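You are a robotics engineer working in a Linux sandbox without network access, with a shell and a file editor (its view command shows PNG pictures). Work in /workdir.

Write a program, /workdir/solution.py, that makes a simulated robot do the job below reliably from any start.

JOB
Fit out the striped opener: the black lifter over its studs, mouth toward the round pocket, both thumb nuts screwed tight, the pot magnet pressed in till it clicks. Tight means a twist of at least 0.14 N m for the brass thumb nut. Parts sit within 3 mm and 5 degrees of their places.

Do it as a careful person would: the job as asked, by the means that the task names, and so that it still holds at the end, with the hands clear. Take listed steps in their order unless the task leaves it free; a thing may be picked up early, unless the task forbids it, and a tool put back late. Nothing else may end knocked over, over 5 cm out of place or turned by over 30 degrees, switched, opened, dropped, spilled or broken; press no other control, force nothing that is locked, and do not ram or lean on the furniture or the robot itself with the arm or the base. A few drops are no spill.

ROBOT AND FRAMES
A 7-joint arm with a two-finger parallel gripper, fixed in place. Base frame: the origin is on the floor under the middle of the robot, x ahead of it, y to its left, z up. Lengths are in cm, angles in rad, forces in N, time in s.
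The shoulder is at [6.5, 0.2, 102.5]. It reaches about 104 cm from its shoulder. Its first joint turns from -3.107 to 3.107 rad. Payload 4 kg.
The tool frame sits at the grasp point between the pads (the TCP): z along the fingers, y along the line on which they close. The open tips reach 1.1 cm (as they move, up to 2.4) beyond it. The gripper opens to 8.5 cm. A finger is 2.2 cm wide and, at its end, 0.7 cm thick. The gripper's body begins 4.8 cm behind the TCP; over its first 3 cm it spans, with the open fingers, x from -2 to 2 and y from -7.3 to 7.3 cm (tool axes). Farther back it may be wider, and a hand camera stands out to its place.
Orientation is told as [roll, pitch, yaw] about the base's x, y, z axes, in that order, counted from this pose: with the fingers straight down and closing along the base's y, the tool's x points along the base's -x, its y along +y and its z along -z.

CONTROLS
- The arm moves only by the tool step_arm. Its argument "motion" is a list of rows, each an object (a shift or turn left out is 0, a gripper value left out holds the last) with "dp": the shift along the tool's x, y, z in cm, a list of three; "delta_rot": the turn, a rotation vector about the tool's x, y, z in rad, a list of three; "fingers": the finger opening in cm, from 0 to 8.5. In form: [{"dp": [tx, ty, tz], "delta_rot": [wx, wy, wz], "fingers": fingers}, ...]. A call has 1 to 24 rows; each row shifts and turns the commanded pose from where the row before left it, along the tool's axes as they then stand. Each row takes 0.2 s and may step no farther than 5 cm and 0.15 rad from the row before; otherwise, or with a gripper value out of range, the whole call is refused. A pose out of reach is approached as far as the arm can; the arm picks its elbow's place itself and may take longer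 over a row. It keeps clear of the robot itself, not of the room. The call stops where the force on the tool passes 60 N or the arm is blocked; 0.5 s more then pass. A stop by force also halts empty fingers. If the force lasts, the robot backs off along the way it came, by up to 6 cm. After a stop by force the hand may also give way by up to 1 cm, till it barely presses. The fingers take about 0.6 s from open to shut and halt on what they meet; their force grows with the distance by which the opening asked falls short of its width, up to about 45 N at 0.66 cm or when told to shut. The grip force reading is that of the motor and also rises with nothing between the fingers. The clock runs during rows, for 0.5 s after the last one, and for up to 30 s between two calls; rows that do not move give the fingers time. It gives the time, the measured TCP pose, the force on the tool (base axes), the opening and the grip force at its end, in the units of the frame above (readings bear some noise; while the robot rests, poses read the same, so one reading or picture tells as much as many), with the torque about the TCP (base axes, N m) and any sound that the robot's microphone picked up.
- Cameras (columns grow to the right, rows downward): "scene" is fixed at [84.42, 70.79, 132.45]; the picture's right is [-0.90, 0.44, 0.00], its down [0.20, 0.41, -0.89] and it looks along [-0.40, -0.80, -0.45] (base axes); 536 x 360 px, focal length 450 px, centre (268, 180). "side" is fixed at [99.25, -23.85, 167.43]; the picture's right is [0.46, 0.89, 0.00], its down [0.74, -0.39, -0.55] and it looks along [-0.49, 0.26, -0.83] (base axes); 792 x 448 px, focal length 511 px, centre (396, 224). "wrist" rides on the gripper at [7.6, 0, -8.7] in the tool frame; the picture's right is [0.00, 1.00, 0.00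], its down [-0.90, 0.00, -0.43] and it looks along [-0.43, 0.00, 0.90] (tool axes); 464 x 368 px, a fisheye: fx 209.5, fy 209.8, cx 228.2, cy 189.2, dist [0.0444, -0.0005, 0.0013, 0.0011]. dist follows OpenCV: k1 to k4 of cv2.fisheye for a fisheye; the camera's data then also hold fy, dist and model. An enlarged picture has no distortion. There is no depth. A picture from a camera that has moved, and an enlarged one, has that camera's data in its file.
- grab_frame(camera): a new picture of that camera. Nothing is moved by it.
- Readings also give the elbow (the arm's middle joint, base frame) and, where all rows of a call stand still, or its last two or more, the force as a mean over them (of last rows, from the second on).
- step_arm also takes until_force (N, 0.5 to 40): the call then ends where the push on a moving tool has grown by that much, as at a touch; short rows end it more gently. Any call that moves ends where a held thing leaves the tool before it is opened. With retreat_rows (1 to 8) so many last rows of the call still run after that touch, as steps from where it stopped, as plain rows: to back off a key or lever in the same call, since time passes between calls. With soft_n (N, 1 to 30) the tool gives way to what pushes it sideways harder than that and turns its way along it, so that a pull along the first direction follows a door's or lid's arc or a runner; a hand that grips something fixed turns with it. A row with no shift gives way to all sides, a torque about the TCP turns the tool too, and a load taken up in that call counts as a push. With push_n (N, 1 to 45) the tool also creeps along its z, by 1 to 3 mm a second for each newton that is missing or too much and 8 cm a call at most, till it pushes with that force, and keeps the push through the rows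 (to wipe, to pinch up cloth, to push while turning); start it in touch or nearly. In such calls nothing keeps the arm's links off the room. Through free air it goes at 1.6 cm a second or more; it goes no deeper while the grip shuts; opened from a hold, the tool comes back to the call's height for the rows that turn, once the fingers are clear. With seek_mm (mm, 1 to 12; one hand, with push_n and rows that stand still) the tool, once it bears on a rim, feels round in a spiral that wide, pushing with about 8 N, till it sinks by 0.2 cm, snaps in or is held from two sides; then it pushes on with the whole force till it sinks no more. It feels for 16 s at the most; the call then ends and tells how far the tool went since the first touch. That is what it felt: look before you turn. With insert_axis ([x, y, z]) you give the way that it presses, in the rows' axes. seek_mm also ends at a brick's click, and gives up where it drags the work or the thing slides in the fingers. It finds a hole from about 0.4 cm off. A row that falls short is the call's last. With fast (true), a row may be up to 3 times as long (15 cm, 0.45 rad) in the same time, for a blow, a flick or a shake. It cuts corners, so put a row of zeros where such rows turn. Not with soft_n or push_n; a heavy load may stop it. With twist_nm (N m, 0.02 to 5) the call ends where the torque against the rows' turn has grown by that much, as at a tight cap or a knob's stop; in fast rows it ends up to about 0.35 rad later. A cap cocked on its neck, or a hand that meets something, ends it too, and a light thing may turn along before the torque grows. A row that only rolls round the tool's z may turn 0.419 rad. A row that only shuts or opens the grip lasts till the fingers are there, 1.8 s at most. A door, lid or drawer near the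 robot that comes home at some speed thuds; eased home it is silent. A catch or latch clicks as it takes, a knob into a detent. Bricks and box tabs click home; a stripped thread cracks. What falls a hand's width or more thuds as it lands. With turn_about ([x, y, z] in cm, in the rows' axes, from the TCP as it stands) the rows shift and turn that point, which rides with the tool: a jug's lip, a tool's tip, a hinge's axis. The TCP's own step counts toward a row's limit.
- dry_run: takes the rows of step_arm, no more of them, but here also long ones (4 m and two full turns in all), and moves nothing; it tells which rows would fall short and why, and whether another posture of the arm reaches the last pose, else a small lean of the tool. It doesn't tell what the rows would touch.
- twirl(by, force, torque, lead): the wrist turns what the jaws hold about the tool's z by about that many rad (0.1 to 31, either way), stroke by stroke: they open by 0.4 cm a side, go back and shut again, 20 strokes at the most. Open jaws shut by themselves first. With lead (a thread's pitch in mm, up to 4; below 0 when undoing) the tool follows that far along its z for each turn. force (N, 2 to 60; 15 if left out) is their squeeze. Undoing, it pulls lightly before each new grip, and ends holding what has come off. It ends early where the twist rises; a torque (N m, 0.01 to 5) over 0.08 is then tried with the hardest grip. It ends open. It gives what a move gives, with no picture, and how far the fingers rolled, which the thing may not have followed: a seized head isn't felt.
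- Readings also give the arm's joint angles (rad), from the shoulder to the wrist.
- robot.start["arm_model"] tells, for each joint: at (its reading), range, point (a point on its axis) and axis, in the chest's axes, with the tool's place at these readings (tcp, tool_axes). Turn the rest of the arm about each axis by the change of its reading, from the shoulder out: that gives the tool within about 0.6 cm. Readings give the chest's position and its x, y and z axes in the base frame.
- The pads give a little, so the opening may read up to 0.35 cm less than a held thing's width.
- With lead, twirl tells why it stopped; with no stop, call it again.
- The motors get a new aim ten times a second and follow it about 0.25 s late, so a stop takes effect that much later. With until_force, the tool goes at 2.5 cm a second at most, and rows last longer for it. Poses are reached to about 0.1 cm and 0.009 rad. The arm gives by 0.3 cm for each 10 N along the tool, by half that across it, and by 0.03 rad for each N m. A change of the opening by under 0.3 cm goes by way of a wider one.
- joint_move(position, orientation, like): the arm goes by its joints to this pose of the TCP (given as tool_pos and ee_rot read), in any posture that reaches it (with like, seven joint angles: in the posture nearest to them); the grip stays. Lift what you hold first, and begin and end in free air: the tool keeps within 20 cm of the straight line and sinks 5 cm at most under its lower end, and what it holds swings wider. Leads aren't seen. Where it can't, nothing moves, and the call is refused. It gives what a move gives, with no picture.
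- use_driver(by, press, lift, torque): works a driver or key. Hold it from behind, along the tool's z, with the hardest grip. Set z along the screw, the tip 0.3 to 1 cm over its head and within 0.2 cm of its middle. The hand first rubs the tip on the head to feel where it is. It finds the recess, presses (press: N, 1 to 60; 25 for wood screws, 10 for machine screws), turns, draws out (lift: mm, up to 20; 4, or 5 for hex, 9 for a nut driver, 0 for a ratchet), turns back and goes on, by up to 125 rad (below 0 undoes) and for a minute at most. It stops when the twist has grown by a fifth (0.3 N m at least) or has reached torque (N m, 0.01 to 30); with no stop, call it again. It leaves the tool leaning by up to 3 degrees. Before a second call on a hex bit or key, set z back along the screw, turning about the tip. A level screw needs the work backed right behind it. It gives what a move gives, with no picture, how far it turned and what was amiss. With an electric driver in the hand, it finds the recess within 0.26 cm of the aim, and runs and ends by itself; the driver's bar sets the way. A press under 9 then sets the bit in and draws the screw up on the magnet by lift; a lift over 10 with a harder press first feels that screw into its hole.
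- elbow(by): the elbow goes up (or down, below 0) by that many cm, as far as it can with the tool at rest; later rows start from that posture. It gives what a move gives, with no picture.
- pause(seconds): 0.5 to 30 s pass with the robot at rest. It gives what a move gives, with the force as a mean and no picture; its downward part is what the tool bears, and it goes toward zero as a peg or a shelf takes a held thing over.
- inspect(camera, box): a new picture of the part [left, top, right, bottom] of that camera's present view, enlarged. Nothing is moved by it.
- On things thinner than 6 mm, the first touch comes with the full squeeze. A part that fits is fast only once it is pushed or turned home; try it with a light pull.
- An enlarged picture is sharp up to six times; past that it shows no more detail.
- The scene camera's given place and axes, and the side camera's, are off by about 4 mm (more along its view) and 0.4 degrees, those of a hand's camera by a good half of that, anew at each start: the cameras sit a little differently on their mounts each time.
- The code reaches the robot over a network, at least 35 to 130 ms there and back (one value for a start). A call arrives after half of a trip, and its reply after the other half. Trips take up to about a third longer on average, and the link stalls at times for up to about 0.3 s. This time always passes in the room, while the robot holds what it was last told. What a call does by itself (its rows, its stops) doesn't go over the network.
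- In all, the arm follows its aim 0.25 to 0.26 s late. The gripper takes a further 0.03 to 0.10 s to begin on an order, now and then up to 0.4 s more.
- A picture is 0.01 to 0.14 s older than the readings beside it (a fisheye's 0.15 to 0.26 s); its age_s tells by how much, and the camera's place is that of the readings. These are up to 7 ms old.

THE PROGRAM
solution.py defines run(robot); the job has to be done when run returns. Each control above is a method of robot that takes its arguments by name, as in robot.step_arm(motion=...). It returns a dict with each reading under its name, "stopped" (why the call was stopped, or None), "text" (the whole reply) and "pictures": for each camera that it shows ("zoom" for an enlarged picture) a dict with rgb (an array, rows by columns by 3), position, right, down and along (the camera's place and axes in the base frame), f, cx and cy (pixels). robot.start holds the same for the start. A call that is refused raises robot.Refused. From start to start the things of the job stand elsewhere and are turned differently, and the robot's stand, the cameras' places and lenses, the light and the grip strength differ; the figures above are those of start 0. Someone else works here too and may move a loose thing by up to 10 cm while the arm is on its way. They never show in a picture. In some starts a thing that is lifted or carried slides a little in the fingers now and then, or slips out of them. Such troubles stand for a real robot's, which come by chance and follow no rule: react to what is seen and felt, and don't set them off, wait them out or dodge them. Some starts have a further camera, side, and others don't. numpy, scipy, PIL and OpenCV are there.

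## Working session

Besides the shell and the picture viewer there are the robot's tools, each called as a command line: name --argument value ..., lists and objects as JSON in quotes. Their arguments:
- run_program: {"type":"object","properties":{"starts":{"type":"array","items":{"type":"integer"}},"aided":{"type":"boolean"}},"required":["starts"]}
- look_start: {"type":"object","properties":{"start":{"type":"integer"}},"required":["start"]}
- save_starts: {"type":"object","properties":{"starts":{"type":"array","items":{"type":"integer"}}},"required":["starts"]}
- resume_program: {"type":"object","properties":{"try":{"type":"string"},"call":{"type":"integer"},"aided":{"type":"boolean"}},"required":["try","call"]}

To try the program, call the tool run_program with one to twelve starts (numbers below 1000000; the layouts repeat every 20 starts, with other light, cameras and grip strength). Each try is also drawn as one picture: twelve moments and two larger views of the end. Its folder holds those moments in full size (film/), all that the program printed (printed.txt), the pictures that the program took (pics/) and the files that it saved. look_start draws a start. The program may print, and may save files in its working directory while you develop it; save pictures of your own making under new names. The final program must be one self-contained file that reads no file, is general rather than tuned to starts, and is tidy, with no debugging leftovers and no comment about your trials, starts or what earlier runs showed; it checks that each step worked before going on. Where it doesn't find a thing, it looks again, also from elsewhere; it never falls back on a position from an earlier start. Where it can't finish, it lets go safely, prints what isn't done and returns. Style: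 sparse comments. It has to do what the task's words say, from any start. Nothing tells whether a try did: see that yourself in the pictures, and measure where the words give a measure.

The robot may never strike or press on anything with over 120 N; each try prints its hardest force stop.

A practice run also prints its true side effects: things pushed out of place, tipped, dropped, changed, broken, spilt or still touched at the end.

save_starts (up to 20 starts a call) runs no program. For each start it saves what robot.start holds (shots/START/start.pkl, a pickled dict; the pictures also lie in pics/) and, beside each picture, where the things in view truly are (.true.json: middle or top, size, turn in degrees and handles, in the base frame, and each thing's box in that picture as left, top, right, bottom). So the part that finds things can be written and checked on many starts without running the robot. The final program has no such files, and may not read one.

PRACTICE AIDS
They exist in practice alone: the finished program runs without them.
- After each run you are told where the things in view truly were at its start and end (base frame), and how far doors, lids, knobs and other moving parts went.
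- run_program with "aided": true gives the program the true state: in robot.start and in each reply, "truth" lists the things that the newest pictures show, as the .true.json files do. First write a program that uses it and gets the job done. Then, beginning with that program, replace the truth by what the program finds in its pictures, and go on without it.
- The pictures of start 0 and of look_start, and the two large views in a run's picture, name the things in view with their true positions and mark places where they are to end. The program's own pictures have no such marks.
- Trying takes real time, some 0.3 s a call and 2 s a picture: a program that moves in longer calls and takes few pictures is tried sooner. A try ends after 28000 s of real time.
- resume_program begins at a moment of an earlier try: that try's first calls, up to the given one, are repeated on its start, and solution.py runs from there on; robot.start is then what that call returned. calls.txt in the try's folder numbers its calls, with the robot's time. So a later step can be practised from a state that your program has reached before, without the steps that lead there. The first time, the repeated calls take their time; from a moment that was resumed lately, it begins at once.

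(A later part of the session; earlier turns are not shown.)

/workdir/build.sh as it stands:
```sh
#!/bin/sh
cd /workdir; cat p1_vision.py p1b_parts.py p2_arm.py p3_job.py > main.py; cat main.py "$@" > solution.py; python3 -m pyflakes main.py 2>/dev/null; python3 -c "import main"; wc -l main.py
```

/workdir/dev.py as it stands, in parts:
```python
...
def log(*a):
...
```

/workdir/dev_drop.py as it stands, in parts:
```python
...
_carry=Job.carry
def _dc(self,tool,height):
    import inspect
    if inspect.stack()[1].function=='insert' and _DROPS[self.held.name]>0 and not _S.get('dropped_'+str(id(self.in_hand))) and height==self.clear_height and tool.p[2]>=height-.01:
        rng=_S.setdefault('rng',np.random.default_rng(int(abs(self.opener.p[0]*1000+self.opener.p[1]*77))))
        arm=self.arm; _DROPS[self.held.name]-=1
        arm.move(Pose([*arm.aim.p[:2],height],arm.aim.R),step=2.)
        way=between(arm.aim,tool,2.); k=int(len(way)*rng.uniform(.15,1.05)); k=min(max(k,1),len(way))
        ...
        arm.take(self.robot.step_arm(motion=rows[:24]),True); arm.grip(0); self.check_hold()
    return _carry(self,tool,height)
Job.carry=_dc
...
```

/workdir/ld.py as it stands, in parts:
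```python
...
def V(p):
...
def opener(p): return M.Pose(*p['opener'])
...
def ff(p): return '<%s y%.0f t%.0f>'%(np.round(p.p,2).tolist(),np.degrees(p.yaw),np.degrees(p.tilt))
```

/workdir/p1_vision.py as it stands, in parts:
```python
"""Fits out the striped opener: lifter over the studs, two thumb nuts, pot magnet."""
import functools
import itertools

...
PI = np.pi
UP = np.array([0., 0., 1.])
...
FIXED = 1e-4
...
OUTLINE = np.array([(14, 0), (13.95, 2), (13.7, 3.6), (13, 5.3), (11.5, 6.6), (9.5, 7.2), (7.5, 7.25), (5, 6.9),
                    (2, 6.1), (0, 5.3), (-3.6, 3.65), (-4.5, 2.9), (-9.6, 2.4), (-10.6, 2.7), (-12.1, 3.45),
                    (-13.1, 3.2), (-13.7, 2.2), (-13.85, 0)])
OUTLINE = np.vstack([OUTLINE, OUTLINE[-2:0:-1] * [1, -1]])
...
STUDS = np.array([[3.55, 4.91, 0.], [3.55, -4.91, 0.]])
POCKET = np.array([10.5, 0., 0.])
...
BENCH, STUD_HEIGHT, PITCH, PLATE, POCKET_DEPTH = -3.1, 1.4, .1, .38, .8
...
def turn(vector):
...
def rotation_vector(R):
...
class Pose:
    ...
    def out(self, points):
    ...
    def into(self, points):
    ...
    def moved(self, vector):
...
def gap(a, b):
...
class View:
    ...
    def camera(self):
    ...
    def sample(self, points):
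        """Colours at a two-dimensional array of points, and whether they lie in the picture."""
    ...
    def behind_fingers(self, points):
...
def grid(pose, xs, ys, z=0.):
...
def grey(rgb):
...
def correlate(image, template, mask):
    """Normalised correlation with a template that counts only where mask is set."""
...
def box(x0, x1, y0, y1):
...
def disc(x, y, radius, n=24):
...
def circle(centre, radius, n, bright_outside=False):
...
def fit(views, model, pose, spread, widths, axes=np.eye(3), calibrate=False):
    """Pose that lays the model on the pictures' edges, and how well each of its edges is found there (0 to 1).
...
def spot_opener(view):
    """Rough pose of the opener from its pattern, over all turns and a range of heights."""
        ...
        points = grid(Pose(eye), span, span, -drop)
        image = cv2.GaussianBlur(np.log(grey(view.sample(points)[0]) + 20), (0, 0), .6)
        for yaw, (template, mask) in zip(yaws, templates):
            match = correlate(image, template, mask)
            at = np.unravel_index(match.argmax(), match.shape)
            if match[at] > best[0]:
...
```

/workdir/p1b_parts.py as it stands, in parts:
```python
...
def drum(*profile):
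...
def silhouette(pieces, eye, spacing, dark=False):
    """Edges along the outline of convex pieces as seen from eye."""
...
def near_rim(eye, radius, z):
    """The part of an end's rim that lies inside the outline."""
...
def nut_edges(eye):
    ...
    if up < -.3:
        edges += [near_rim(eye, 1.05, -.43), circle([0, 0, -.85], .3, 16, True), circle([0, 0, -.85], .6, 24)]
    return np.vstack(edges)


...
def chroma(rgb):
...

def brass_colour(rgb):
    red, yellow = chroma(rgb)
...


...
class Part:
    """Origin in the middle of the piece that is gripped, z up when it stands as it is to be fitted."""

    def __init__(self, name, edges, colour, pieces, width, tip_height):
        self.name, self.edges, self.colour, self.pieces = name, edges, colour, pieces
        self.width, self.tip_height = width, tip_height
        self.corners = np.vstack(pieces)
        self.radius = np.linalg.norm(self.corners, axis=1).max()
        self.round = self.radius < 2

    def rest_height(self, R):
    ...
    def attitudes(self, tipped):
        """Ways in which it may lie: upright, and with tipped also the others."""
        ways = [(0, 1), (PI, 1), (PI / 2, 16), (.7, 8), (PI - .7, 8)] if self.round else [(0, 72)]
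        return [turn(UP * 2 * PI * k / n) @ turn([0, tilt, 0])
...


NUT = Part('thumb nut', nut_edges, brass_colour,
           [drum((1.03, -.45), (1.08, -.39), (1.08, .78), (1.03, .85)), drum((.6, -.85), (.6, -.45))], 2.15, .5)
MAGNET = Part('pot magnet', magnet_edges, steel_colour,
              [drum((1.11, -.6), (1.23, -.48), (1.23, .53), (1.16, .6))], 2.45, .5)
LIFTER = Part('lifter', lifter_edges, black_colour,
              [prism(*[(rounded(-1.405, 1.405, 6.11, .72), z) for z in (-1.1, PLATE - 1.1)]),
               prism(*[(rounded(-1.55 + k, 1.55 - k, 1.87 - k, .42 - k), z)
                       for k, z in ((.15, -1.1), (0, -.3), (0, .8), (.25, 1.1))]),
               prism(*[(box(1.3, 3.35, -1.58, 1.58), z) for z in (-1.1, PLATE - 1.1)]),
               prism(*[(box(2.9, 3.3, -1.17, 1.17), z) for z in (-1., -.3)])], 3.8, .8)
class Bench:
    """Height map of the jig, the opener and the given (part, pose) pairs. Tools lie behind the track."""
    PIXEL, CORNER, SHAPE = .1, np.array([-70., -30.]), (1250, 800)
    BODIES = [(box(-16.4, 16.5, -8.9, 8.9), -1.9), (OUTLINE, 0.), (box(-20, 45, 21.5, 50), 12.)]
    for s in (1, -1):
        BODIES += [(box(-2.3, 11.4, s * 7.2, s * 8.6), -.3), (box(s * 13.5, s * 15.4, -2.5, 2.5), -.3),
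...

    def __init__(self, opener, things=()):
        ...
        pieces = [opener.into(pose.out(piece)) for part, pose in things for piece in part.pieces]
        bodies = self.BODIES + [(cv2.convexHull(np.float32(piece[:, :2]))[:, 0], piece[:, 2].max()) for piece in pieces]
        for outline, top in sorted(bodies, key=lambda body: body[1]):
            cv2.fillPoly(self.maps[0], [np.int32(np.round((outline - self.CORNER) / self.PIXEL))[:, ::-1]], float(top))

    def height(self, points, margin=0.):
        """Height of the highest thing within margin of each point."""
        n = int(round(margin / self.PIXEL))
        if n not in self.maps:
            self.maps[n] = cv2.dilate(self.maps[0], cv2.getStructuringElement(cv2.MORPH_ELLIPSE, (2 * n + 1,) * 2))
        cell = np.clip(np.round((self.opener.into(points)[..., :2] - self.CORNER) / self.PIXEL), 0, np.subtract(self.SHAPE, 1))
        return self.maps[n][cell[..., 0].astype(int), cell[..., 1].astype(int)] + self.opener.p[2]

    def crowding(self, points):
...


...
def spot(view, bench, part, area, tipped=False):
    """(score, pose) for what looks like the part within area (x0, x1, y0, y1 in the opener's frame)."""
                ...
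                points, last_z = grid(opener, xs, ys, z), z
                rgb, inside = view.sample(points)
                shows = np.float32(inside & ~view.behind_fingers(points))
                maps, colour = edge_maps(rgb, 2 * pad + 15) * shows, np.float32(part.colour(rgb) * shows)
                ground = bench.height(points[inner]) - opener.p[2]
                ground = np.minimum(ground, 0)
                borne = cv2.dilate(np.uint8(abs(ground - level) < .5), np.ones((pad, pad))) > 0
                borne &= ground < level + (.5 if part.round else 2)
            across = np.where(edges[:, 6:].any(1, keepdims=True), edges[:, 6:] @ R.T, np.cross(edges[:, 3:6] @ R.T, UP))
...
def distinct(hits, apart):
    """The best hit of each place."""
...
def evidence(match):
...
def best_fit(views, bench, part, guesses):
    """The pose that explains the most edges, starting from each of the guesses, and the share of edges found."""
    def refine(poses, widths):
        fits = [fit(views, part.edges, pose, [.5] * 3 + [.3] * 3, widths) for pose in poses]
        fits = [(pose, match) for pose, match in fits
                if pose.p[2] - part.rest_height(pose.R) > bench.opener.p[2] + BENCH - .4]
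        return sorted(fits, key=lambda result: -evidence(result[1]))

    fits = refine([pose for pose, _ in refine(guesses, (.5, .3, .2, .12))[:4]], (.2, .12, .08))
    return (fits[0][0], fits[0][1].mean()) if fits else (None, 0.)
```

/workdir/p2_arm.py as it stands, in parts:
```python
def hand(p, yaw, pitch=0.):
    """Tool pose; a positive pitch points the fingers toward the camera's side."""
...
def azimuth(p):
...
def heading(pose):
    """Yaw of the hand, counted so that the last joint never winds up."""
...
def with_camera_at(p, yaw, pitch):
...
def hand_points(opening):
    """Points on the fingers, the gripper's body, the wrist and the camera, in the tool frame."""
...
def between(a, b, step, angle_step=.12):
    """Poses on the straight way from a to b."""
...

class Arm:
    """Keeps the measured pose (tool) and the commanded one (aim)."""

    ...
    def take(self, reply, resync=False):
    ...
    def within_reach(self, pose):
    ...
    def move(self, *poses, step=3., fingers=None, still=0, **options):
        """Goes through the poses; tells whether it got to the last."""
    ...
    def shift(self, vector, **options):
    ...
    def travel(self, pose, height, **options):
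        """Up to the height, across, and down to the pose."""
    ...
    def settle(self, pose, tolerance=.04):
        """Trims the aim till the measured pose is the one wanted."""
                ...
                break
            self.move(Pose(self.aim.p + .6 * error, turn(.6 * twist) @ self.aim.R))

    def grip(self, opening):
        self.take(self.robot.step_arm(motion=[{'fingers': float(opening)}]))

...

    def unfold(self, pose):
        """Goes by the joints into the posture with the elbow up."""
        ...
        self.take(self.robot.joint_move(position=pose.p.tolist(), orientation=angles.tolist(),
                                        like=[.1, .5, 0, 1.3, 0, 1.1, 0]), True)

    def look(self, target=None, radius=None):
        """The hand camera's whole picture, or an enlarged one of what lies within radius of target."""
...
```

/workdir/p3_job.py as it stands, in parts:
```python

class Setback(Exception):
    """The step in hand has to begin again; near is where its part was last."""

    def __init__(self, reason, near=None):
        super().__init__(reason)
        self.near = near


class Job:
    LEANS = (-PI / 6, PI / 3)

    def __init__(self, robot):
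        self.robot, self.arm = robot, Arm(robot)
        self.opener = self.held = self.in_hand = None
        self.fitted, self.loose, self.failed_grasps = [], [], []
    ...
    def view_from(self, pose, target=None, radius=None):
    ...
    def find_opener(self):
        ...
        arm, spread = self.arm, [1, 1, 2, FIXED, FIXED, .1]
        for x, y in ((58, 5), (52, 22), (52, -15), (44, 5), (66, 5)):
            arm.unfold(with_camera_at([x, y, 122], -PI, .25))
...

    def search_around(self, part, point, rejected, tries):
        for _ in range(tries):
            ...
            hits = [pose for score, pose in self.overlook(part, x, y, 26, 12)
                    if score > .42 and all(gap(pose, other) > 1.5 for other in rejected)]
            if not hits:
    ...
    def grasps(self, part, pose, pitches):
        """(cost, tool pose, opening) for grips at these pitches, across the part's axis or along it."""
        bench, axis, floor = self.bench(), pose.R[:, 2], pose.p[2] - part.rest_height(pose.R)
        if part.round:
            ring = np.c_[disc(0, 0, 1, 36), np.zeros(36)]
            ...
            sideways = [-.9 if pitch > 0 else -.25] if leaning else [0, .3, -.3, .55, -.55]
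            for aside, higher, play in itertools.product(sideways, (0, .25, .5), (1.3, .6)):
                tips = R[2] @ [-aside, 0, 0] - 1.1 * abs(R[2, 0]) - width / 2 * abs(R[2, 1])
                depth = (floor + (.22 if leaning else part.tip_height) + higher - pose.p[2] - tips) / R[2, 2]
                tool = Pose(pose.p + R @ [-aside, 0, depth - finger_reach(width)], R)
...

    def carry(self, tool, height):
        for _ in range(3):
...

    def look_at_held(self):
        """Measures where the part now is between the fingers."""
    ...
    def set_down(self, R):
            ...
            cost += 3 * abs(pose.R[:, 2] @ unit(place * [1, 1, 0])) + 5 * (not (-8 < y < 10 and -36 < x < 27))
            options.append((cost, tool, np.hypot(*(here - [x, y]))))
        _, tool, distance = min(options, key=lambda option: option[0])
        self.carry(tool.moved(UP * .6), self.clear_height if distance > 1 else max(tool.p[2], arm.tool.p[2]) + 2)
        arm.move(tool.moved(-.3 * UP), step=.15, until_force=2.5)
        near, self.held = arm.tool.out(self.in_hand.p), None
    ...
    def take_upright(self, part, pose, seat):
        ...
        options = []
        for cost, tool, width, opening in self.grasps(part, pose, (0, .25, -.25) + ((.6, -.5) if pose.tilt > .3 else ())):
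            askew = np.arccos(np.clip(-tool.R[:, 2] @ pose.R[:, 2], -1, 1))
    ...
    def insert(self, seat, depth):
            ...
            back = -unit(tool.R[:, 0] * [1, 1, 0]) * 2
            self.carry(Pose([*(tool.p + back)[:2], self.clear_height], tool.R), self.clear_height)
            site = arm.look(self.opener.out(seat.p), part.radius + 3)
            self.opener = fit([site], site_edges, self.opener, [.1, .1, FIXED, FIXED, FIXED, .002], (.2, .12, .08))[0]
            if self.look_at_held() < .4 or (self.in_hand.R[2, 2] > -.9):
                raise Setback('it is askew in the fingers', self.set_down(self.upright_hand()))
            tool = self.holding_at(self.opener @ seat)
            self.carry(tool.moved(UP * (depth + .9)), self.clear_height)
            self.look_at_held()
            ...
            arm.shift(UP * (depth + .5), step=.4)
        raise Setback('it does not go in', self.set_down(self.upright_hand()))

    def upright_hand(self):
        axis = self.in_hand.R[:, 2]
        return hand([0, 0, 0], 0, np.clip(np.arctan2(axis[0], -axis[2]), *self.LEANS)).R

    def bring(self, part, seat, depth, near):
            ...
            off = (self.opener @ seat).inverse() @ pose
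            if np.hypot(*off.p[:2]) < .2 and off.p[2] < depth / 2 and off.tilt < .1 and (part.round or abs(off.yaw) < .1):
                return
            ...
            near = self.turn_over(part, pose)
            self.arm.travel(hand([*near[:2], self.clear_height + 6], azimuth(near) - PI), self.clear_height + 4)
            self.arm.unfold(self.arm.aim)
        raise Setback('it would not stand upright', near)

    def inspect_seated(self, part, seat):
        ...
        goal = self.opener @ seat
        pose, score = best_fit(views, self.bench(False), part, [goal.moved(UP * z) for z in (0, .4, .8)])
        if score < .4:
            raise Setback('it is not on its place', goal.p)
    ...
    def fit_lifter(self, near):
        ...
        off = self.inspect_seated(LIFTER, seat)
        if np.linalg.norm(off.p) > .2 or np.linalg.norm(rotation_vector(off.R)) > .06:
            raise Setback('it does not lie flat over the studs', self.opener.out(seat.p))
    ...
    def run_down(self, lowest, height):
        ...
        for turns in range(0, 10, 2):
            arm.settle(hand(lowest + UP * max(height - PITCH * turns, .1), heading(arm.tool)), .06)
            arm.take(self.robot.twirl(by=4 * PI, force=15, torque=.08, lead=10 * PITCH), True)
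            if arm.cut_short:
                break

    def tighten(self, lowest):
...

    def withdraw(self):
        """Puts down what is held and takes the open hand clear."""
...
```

```bash
cd /workdir; cp p1_vision.py /tmp/p1.bak; python3 - <<'E'
def sub(path,*pairs):
    s=open(path).read()
    for a,b in pairs:
        assert s.count(a)==1,(path,s.count(a),a[:70])
        s=s.replace(a,b)
    open(path,'w').write(s)
def between_marks(path,a,b,new):
    s=open(path).read(); i=s.index(a); j=s.index(b,i) if b else len(s)
    open(path,'w').write(s[:i]+new+s[j:])

sub('p1_vision.py',
("""        image = cv2.GaussianBlur(np.log(grey(view.sample(points)[0]) + 20), (0, 0), .6)
        for yaw, (template, mask) in zip(yaws, templates):
            match = correlate(image, template, mask)
""","""        rgb, inside = view.sample(points)
        image = cv2.GaussianBlur(np.log(grey(rgb) + 20), (0, 0), .6)
        lit = cv2.blur(np.float32(inside & (grey(rgb) > 70) & ~view.behind_fingers(points)), (21, 21)) > .6
        for yaw, (template, mask) in zip(yaws, templates):
            match = correlate(image, template, mask) * lit
"""))

sub('p1b_parts.py',
("edges += [near_rim(eye, 1.05, -.43), circle([0, 0, -.85], .3, 16, True), circle([0, 0, -.85], .6, 24)]",
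 "edges += [near_rim(eye, 1.05, -.43), circle([0, 0, -.85], .37, 20), silhouette(NUT.pieces[1:], eye, .16)]"),
("drum((.6, -.85), (.6, -.45))]","drum((.72, -.85), (.78, -.79), (.78, -.45))]"),
("""    def __init__(self, name, edges, colour, pieces, width, tip_height):
        self.name, self.edges, self.colour, self.pieces = name, edges, colour, pieces
""","""    def __init__(self, edges, colour, pieces, width, tip_height):
        self.edges, self.colour, self.pieces = edges, colour, pieces
"""),
("        self.radius = np.linalg","        self.body = np.vstack([self.corners * [k, k, 1] for k in (1, .75, .5, .25)])\n        self.radius = np.linalg"),
("Part('thumb nut', ","Part("),("Part('pot magnet', ","Part("),("Part('lifter', ","Part("),
("(.7, 8), (PI - .7, 8)]","(.94, 12), (PI - .7, 8)]"),
("""    BODIES = [(box(-16.4, 16.5, -8.9, 8.9), -1.9), (OUTLINE, 0.), (box(-20, 45, 21.5, 50), 12.)]
""","""    HOLLOWS = [(box(-70, 34, 13.05, 14.95), BENCH - 1), (disc(*POCKET[:2], 1.3), -POCKET_DEPTH)]
    BODIES = [(box(-16.4, 16.5, -8.9, 8.9), -1.9), (OUTLINE, 0.), (box(-20, 45, 21.5, 50), 12.)]
"""),
("""        bodies = self.BODIES + [(cv2.convexHull(np.float32(piece[:, :2]))[:, 0], piece[:, 2].max()) for piece in pieces]
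        for outline, top in sorted(bodies, key=lambda body: body[1]):
            cv2.fillPoly(self.maps[0], [np.int32(np.round((outline - self.CORNER) / self.PIXEL))[:, ::-1]], float(top))
""","""        for outline, top in sorted(self.BODIES, key=lambda body: body[1]) + self.HOLLOWS:
            cv2.fillPoly(self.maps[0], [self.cells(outline)[:, ::-1]], float(top))
        for piece in pieces:
            layer = np.full(self.SHAPE, -9, np.float32)
            cv2.fillPoly(layer, [cv2.convexHull(self.cells(piece)[:, ::-1].copy())], float(piece[:, 2].max()))
            self.maps[0] = np.maximum(self.maps[0], layer)

    def cells(self, points):
        return np.int32(np.clip(np.round((points[..., :2] - self.CORNER) / self.PIXEL), 0, np.subtract(self.SHAPE, 1)))
"""),
('''within margin of each point."""''','''within margin of each point; of the lowest where margin is below 0."""'''),
("""            self.maps[n] = cv2.dilate(self.maps[0], cv2.getStructuringElement(cv2.MORPH_ELLIPSE, (2 * n + 1,) * 2))
        cell = np.clip(np.round((self.opener.into(points)[..., :2] - self.CORNER) / self.PIXEL), 0, np.subtract(self.SHAPE, 1))
        return self.maps[n][cell[..., 0].astype(int), cell[..., 1].astype(int)] + self.opener.p[2]
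""","""            kernel = cv2.getStructuringElement(cv2.MORPH_ELLIPSE, (2 * abs(n) + 1,) * 2)
            self.maps[n] = (cv2.dilate if n > 0 else cv2.erode)(self.maps[0], kernel)
        cell = self.cells(self.opener.into(points))
        return self.maps[n][cell[..., 0], cell[..., 1]] + self.opener.p[2]

    def misfit(self, part, pose):
        \"\"\"How far the part would be sunk into things at that pose, or hang in the air.\"\"\"
        corners, body = pose.out(part.corners), pose.out(part.body)
        return max((self.height(corners, -.4) - corners[:, 2]).max(), (body[:, 2] - self.height(body, .3)).min(), 0)
"""),
("ground = np.minimum(ground, 0)","ground = np.clip(ground, BENCH, 0)"),
("ground = bench.height(points[inner]) - opener.p[2]","ground = bench.height(points[inner]) - opener.p[2]"),
("borne &= ground < level + (.5 if part.round else 2)","borne &= ground < level + (.5 if part.round else 2)"),
("""        fits = [(pose, match) for pose, match in fits
                if pose.p[2] - part.rest_height(pose.R) > bench.opener.p[2] + BENCH - .4]
        return sorted(fits, key=lambda result: -evidence(result[1]))
""","""        fits = [(pose, match - .5 * max(bench.misfit(part, pose) - .25, 0)) for pose, match in fits]
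        return sorted(fits, key=lambda result: -evidence(result[1]))
"""),
("""    fits = refine([pose for pose, _ in refine(guesses, (.5, .3, .2, .12))[:4]], (.2, .12, .08))
    return (fits[0][0], fits[0][1].mean()) if fits else (None, 0.)""",
"""    pose, match = refine([pose for pose, _ in refine(guesses, (.5, .3, .2, .12))[:5]], (.2, .12, .08))[0]
    return pose, match.mean()"""),
("def brass_colour(rgb):",'''def warmth(views, point):
    """How much redder than blue the pictures are about the point."""
    span = np.linspace(-.7, .7, 7)
    return np.median([sum(chroma(view.sample(grid(Pose(point, view.camera.R), span, span))[0])) for view in views])


def brass_colour(rgb):'''))

sub('p2_arm.py',
("class Arm:\n",'''class Setback(Exception):
    """The step in hand has to begin again; near is where its part was last."""

    def __init__(self, reason, near=None):
        super().__init__(reason)
        self.near = near


class Arm:
'''),
("""            self.move(Pose(self.aim.p + .6 * error, turn(.6 * twist) @ self.aim.R))
""","""            self.move(Pose(self.aim.p + .6 * error, turn(.6 * twist) @ self.aim.R))
        if np.linalg.norm(pose.p - self.tool.p) > .35 or np.linalg.norm(pose.R - self.tool.R) > .07:
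            raise Setback('the hand does not get to its place', pose.p)
"""),
("    def unfold(self",'''    def unwind(self):
        """Rolls the hand till the last joint is in the middle of its range."""
        roll = self.reply['joint angles'][6]
        n = int(abs(roll) / .2) + 1
        self.take(self.robot.step_arm(motion=[{'delta_rot': [0, 0, roll / n]}] * n + [{}]), True)

    def unfold(self'''),
("like=[.1, .5, 0, 1.3, 0, 1.1, 0])","like=[azimuth(pose.p), .5, 0, 1.3, 0, 1.1, 0])"))

J='p3_job.py'
between_marks(J,'class Setback','class Job','')
sub(J,("self.opener = self.held = self.in_hand = None","self.opener = self.wood = self.held = self.in_hand = None"))
between_marks(J,"        for x, y in ((58, 5)","    def search_around",'''        for x, y in ((52, 7), (52, 22), (52, -15), (42, 5), (62, 5)):
            arm.unfold(with_camera_at([x, y, 122], -PI, .25))
            arm.move(arm.aim, fingers=8.5, still=2)
            view = arm.look()
            score, guess = spot_opener(view)
            self.opener, match = fit([view], opener_edges, guess, spread, (.6, .6, .4, .3))
            if score > .6 and match.mean() > .15:
                top = self.opener.p
                views = [self.view_from(with_camera_at(top + offset, yaw * PI, pitch), top, 15) for offset, yaw, pitch in
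                         (((4, 0, 26), -1, .1), ((0, 0, 22), -1, .45), ((0, 12, 24), -.5, -.2),
                          ((0, -3, 24), -.5, .3), ((-6, 0, 22), -1, .2), ((0, -10, 24), -1.5, -.1))]
                self.opener, match = fit(views, opener_edges, self.opener, spread, (.6, .5, .4, .3, .2, .1, .1),
                                         calibrate=True)
                if match.mean() > .5:
                    self.wood = warmth(views, self.opener.out(POCKET))
                    return
                arm.shift(UP * 8)
            self.opener, arm.mount[:] = None, 0
        raise Setback('the opener was not found')

    def may_be(self, part, pose, views):
        """Rules out what has the wrong colour, and what is fitted already."""
        warmer = warmth(views, pose.p) - self.wood
        return ((warmer > .2 if part is NUT else warmer < -.08)
                and not any(kind is part and gap(pose, other) < 1.5 for kind, other in self.fitted))

    def overlook(self, part, x, y, height, reach):
        """Looks down from a place in the opener's frame, notes the loose things there and returns hits for the part."""
        eye = self.opener.out([x, y, BENCH + height])
        view = self.view_from(with_camera_at(eye, azimuth(eye) / 2 - PI, .07), eye - UP * height, .65 * height)
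        area, bench = (x - reach, x + reach, y - reach, y + reach), self.bench(False)
        self.loose = [(kind, pose) for kind, pose in self.loose
                      if abs(self.opener.into(pose.p)[:2] - [x, y]).max() > reach - 3]
        wanted = []
        for kind, count, clearly in ((LIFTER, 1, .5), (NUT, 2, .7), (MAGNET, 1, .75)):
            if sum(other is kind for other, _ in self.fitted) < count:
                hits = [(score - .1 * (pose.tilt > .1) - .3 * min(bench.misfit(kind, pose), .6), pose)
                        for score, pose in spot(view, bench, kind, area, kind is part)[:300]]
                hits = [hit for hit in distinct(hits, kind.radius) if self.may_be(kind, hit[1], [view])]
                self.loose += [(kind, pose) for score, pose in hits[:count] if score > clearly]
                wanted = hits if kind is part else wanted
        return wanted

    def measure(self, part, guess):
        """The part's pose from close pictures, or None if it isn't there. Begins above it."""
        bench, size = self.bench(False), part.radius + 2.5
        views = [self.arm.look(guess.p, size)]
        x, y, _ = self.opener.into(guess.p)
        hits = [pose for _, pose in spot(views[0], bench, part, (x - 1.6, x + 1.6, y - 1.6, y + 1.6), True)]
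        if not hits:
            return None
        middle = hits[0].p
        if part.round:
            flat = [Pose([*middle[:2], bench.height(middle, margin) + part.rest_height(R)], R)
                    for R in part.attitudes(True)[:2] for margin in (0, .9)]
            tipped = hits[:30]
            if bench.height(middle, -.5) < bench.height(middle, 1.5) - .5:
                tipped += [pose.moved(UP * z) for pose in tipped for z in (-.7, .7)]
        else:
            flat = [pose @ Pose.level([0, 0, 0], yaw) for pose in hits[:6] for yaw in (0, PI)]
            tipped = [pose @ Pose([0, 0, .4], turn(lean)) for pose in flat[:4]
                      for lean in ([.2, 0, 0], [-.2, 0, 0], [0, .35, 0], [0, -.35, 0])]
        for side in (0., 1.3, -1.3):
            above = hand([*middle[:2], self.clear_height], azimuth(middle) - PI + side)
            views.append(self.view_from(above @ Pose([3, 0, 0]), middle, size))
            if side == 0:
                pose, score = best_fit(views, bench, part, flat)
                if score > .7 and pose.tilt < .1:
                    break
        else:
            pose, score = best_fit(views, bench, part, flat + tipped)
        if score < .42 or not self.may_be(part, pose, views):
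            return None
        if pose.tilt < (.08 if part.round else .03):
            level = Pose.level(pose.p, pose.yaw)
            pose = fit(views, part.edges, level, [.2, .2, .2, FIXED, FIXED, .05], (.12, .08))[0]
        return pose

''')
sub(J,("if score > .42 and all(gap","if score > .33 and all(gap"),
("""        bench, axis, floor = self.bench(), pose.R[:, 2], pose.p[2] - part.rest_height(pose.R)
""","""        bench, axis, bottom = self.bench(), pose.R[:, 2], pose.p[2] - part.rest_height(pose.R)
"""),
("""            for aside, higher, play in""","""            lowest = max(bottom + (.22 if leaning else part.tip_height), self.opener.p[2] + BENCH + .22)
            for aside, higher, play in"""),
("(floor + (.22 if leaning else part.tip_height) + higher - pose.p[2] - tips)","(lowest + higher - pose.p[2] - tips)"),
("((.6, -.5) if pose.tilt > .3 else ())","((.6, .9, -.5) if pose.tilt > .3 else ())"))
between_marks(J,"    def carry(","    def look_at_held",'''    def carry(self, tool):
        """Takes the held part to the tool pose, just clear of what lies on the way."""
        arm, bench, least = self.arm, self.bench(), self.opener.p[2] + BENCH + 1.8
        load = np.vstack([self.in_hand.out(self.held.body), hand_points(round(arm.width, 1))])
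        way, needed = [arm.aim] + between(arm.aim, tool, 1.5), []
        for pose in way:
            points = pose.out(load)
            needed.append(pose.p[2] + .7 + (np.maximum(bench.height(points, 1.2), least) - points[:, 2]).max())
        needed = [arm.aim.p[2]] + needed + [tool.p[2]]
        way = [Pose([*pose.p[:2], min(max(needed[:i + 4]), max(needed[max(i - 1, 0):]))], pose.R)
               for i, pose in enumerate(way)]
        arm.move(*way, tool, step=2., still=2)
        arm.aim = Pose(arm.tool.p, arm.aim.R)
        self.check_hold()
        if np.linalg.norm(arm.tool.p - tool.p) > 1.5:
            raise Setback('the hand does not get to its place', arm.tool.p)

''')
sub(J,("""            options.append((cost, tool, np.hypot(*(here - [x, y]))))
        _, tool, distance = min(options, key=lambda option: option[0])
        self.carry(tool.moved(UP * .6), self.clear_height if distance > 1 else max(tool.p[2], arm.tool.p[2]) + 2)
""","""            options.append((cost, tool))
        tool = min(options, key=lambda option: option[0])[1]
        self.carry(tool.moved(UP * .6))
"""),
("self.carry(Pose([*(tool.p + back)[:2], self.clear_height], tool.R), self.clear_height)","self.carry(Pose([*(tool.p + back)[:2], self.clear_height], tool.R))"),
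("self.carry(tool.moved(UP * (depth + .9)), self.clear_height)","self.carry(tool.moved(UP * (depth + .9)))"),
("raise Setback('it is askew in the fingers', self.set_down(self.upright_hand()))","raise Setback('it is askew in the fingers')"),
("if self.look_at_held() < .4 or (self.in_hand.R[2, 2] > -.9):","if self.look_at_held() < .35 or self.in_hand.R[2, 2] > -.9:"),
("""        raise Setback('it does not go in', self.set_down(self.upright_hand()))

    def upright_hand(self):
        axis = self.in_hand.R[:, 2]
        return hand([0, 0, 0], 0, np.clip(np.arctan2(axis[0], -axis[2]), *self.LEANS)).R
""","""        raise Setback('it does not go in')
"""),
("if np.hypot(*off.p[:2]) < .2 and off.p[2] < depth / 2 and off.tilt < .1 and (part.round or abs(off.yaw) < .1):",
 "if np.hypot(*off.p[:2]) < .3 and off.p[2] < depth / 2 and off.tilt < .2 and (part.round or abs(off.yaw) < .1):"),
("""            self.arm.travel(hand([*near[:2], self.clear_height + 6], azimuth(near) - PI), self.clear_height + 4)
            self.arm.unfold(self.arm.aim)
""","""            self.straighten()
"""),
("pose, score = best_fit(views, self.bench(False), part, [goal.moved(UP * z) for z in (0, .4, .8)])\n        if score < .4:",
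 "pose, match = max((fit(views, part.edges, goal.moved(UP * z), [.5] * 3 + [.3] * 3, (.5, .3, .2, .12, .12, .08))\n                           for z in (0, .4, .8)), key=lambda result: evidence(result[1]))\n        if match.mean() < .35:"),
("if np.linalg.norm(off.p) > .2 or np.linalg.norm(rotation_vector(off.R)) > .06:","if abs(off.p).max() > .3 or np.linalg.norm(rotation_vector(off.R)) > .07:"),
("""            arm.settle(hand(lowest + UP * max(height - PITCH * turns, .1), heading(arm.tool)), .06)
            arm.take(self.robot.twirl(by=4 * PI, force=15, torque=.08, lead=10 * PITCH), True)
            if arm.cut_short:
                break
""","""            arm.settle(hand(lowest + UP * max(height - PITCH * turns, .1), yaw), .06)
            arm.take(self.robot.twirl(by=4 * PI, force=15, torque=.08, lead=10 * PITCH), True)
            seated = arm.cut_short
            arm.unwind()
            if seated:
                break
"""))
between_marks(J,"    def withdraw(",None,'''    def straighten(self):
        """Takes the hand up, and the arm back into its usual posture."""
        arm = self.arm
        place = [*arm.tool.p[:2], max(arm.tool.p[2], self.clear_height + 6)]
        arm.move(Pose(place, arm.aim.R), step=1.5)
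        if abs(arm.reply['joint angles'][6]) > 2.5:
            arm.unwind()
        usual = arm.within_reach(hand(place, azimuth(place) - PI))
        arm.move(usual, fingers=8.5)
        with contextlib.suppress(self.robot.Refused):
            arm.unfold(usual)

    def withdraw(self, near=None):
        """Puts down what is held and takes the open hand clear. Returns where the part was last."""
        if self.held is not None:
            axis = self.in_hand.R[:, 2]
            try:
                near = self.set_down(hand([0, 0, 0], 0, np.clip(np.arctan2(axis[0], -axis[2]), *self.LEANS)).R)
            except (Setback, self.robot.Refused):
                near, self.held = self.arm.tool.p, None
        if self.opener is not None:
            if .3 < self.arm.width < 7 and self.arm.reply['finger_force'] > 3:
                self.arm.grip(self.arm.width + 1.2)
            self.straighten()
        return near


def run(robot):
    job = Job(robot)
    steps = [('find the opener', lambda near: job.find_opener()),
             ('put the lifter over the studs', job.fit_lifter),
             ('screw the first thumb nut tight', lambda near: job.fit_nut(near, STUDS[0])),
             ('screw the second thumb nut tight', lambda near: job.fit_nut(near, STUDS[1])),
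             ('press the magnet in', job.fit_magnet)]
    near, setbacks = None, 0
    while steps and setbacks < 15:
        name, step = steps[0]
        try:
            step(near)
            steps, near, setbacks, job.failed_grasps = steps[1:], None, 0, []
        except (Setback, robot.Refused) as setback:
            print(f'Could not yet {name}: {setback}.')
            near = job.withdraw(getattr(setback, 'near', None))
            setbacks += 1 if near is not None else 5
    job.withdraw()
    print('Not done: ' + '; '.join(name for name, _ in steps) + '.' if steps else 'The opener is fitted out.')
''')
sub('p1_vision.py',("import functools\n","import contextlib\nimport functools\n"))
sub('dev.py',("_L=open","NUT.name,MAGNET.name,LIFTER.name='thumb nut','pot magnet','lifter'\n_L=open"))
sub('dev_drop.py',("def _dc(self,tool,height):","def _dc(self,tool):"),
(" and not _S.get('dropped_'+str(id(self.in_hand))) and height==self.clear_height and tool.p[2]>=height-.01:"," and tool.p[2]>=self.clear_height-.01:"),
("return _carry(self,tool,height)","return _carry(self,tool)"))
between_marks('dev_drop.py',"        arm.move(Pose([*arm.aim","    return _carry","""        mv=arm.move
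        def cut(*poses,**kw):
            arm.move=mv; rows=arm.rows(poses,2.); k=min(max(int(len(rows)*rng.uniform(.15,1.1)),2),len(rows))
            rows=rows[:k]+[{}]*2; j=max(k-rng.integers(0,4),1); rows[j]=dict(rows[j],fingers=float(arm.width+1.))
            log('FORCED DROP',self.held,k)
            for f in range(0,len(rows),24): arm.take(self.robot.step_arm(motion=rows[f:f+24]),True)
            arm.shift(UP*3); arm.grip(0)
        arm.move=cut
""")
E
./build.sh dev.py; cat > t19.py <<'E'
from ld import *
import glob,time
P=load('016_start23')
op=opener(P[92]); b=M.Bench(op)
def both(ids,c,part=M.NUT):
    vs=[V(P[i]) for i in ids]; out=[]
    for R in part.attitudes(True)[:2]:
        pose,m=M.fit(vs,part.edges,M.Pose(c,R),[.5]*3+[.3]*3,(.5,.3,.2,.12,.2,.12,.08)); out.append('%s m%.2f e%.0f mis%.2f'%(ff(pose),m.mean(),M.evidence(m),b.misfit(part,pose)))
    print(ids,*out)
both((92,93),[62.68,36.63,83.96])
for d in sorted(glob.glob('runs/016_*')):
    P=load(d[5:]); L=open(d+'/log.txt').read()
    import re
    m=re.search(r'fit \[V(\d+), V(\d+)\] nut_edges \[<\[([^\]]*)\]',L); i=int(m.group(1)); b=M.Bench(opener(P[i]))
    both((i,i+1),[float(x) for x in m.group(3).split(',')])
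    s,g=M.spot_opener(V(P[0])); p,m=M.fit([V(P[0])],M.opener_edges,g,[1,1,2,1e-4,1e-4,.1],(.6,.6,.4,.3)); print('   ',d[5:],'%.2f'%s,ff(p),'%.2f'%m.mean())
P=load('016_start23'); b=M.Bench(opener(P[86])); vs=[V(P[i]) for i in (85,86,87,88)]
x,y,_=b.opener.into([68.5,29.9,84]); hits=[p for _,p in M.spot(vs[0],b,M.NUT,(x-1.6,x+1.6,y-1.6,y+1.6),True)][:30]
hits+=[p.moved(M.UP*z) for p in hits for z in (-.7,.7)]; t=time.time(); p,s=M.best_fit(vs,b,M.NUT,hits); print(ff(p),s,b.misfit(M.NUT,p),time.time()-t)
E
python3 t19.py
```

```text
1137 main.py
(92, 93) <[62.72, 36.63, 83.69] y-1 t3> m0.82 e69 mis0.32 <[62.69, 36.62, 84.06] y174 t176> m0.77 e82 mis0.03
(32, 33) <[36.18, 33.04, 83.85] y-5 t1> m0.92 e84 mis0.01 <[36.18, 33.04, 84.22] y178 t179> m0.49 e28 mis0.37
    016_start22 0.84 <[7.46, -15.69, 75.14] y174 t0> 0.02
(24, 25) <[65.29, 30.53, 84.03] y-0 t3> m0.83 e70 mis0.04 <[65.27, 30.54, 84.37] y-180 t177> m0.45 e19 mis0.36
    016_start23 0.89 <[54.61, 3.43, 86.5] y-90 t0> 0.38
(24, 25) <[46.03, 35.16, 83.91] y1 t1> m0.89 e79 mis0.03 <[46.04, 35.16, 84.33] y-175 t178> m0.50 e29 mis0.42
    016_start24 0.87 <[49.77, 8.82, 86.0] y-90 t0> 0.29
(24, 25) <[55.33, 34.78, 83.92] y-5 t1> m0.94 e84 mis0.04 <[55.33, 34.79, 84.32] y179 t178> m0.53 e34 mis0.43
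    016_start25 0.88 <[49.51, 3.49, 85.47] y-90 t0> 0.42
(24, 25) <[61.18, 42.81, 83.83] y1 t2> m0.85 e72 mis0.08 <[61.18, 42.78, 84.15] y-178 t178> m0.49 e26 mis0.23
    016_start26 0.90 <[59.58, 8.39, 86.54] y-90 t0> 0.43
(31, 32) <[45.37, 31.32, 83.83] y-2 t1> m0.92 e83 mis0.03 <[45.37, 31.32, 84.19] y179 t177> m0.48 e26 mis0.00
    016_start27 0.89 <[54.44, 13.56, 86.26] y-90 t0> 0.43
(25, 26) <[46.0, 34.6, 83.85] y-2 t1> m0.92 e83 mis0.03 <[45.99, 34.6, 84.21] y179 t179> m0.51 e31 mis0.31
    016_start28 0.91 <[49.58, 3.09, 86.03] y-90 t0> 0.42
(24, 25) <[57.2, 37.14, 83.87] y0 t1> m0.93 e82 mis0.02 <[57.2, 37.12, 84.27] y179 t177> m0.52 e34 mis0.40
    016_start30 0.90 <[49.55, 8.45, 85.84] y-90 t0> 0.41
(25, 26) <[65.24, 30.58, 83.84] y-3 t1> m0.90 e82 mis0.01 <[65.23, 30.58, 84.2] y-177 t176> m0.47 e23 mis0.31
    016_start31 0.89 <[59.43, 8.53, 86.75] y-90 t0> 0.48
(24, 25) <[52.39, 33.63, 83.9] y2 t1> m0.88 e77 mis0.04 <[52.4, 33.61, 84.24] y179 t176> m0.46 e22 mis0.24
    016_start32 0.89 <[54.58, 13.62, 86.34] y-90 t0> 0.34
<[68.23, 29.89, 83.29] y17 t40> 0.6051066909525008 0 7.089298486709595
```

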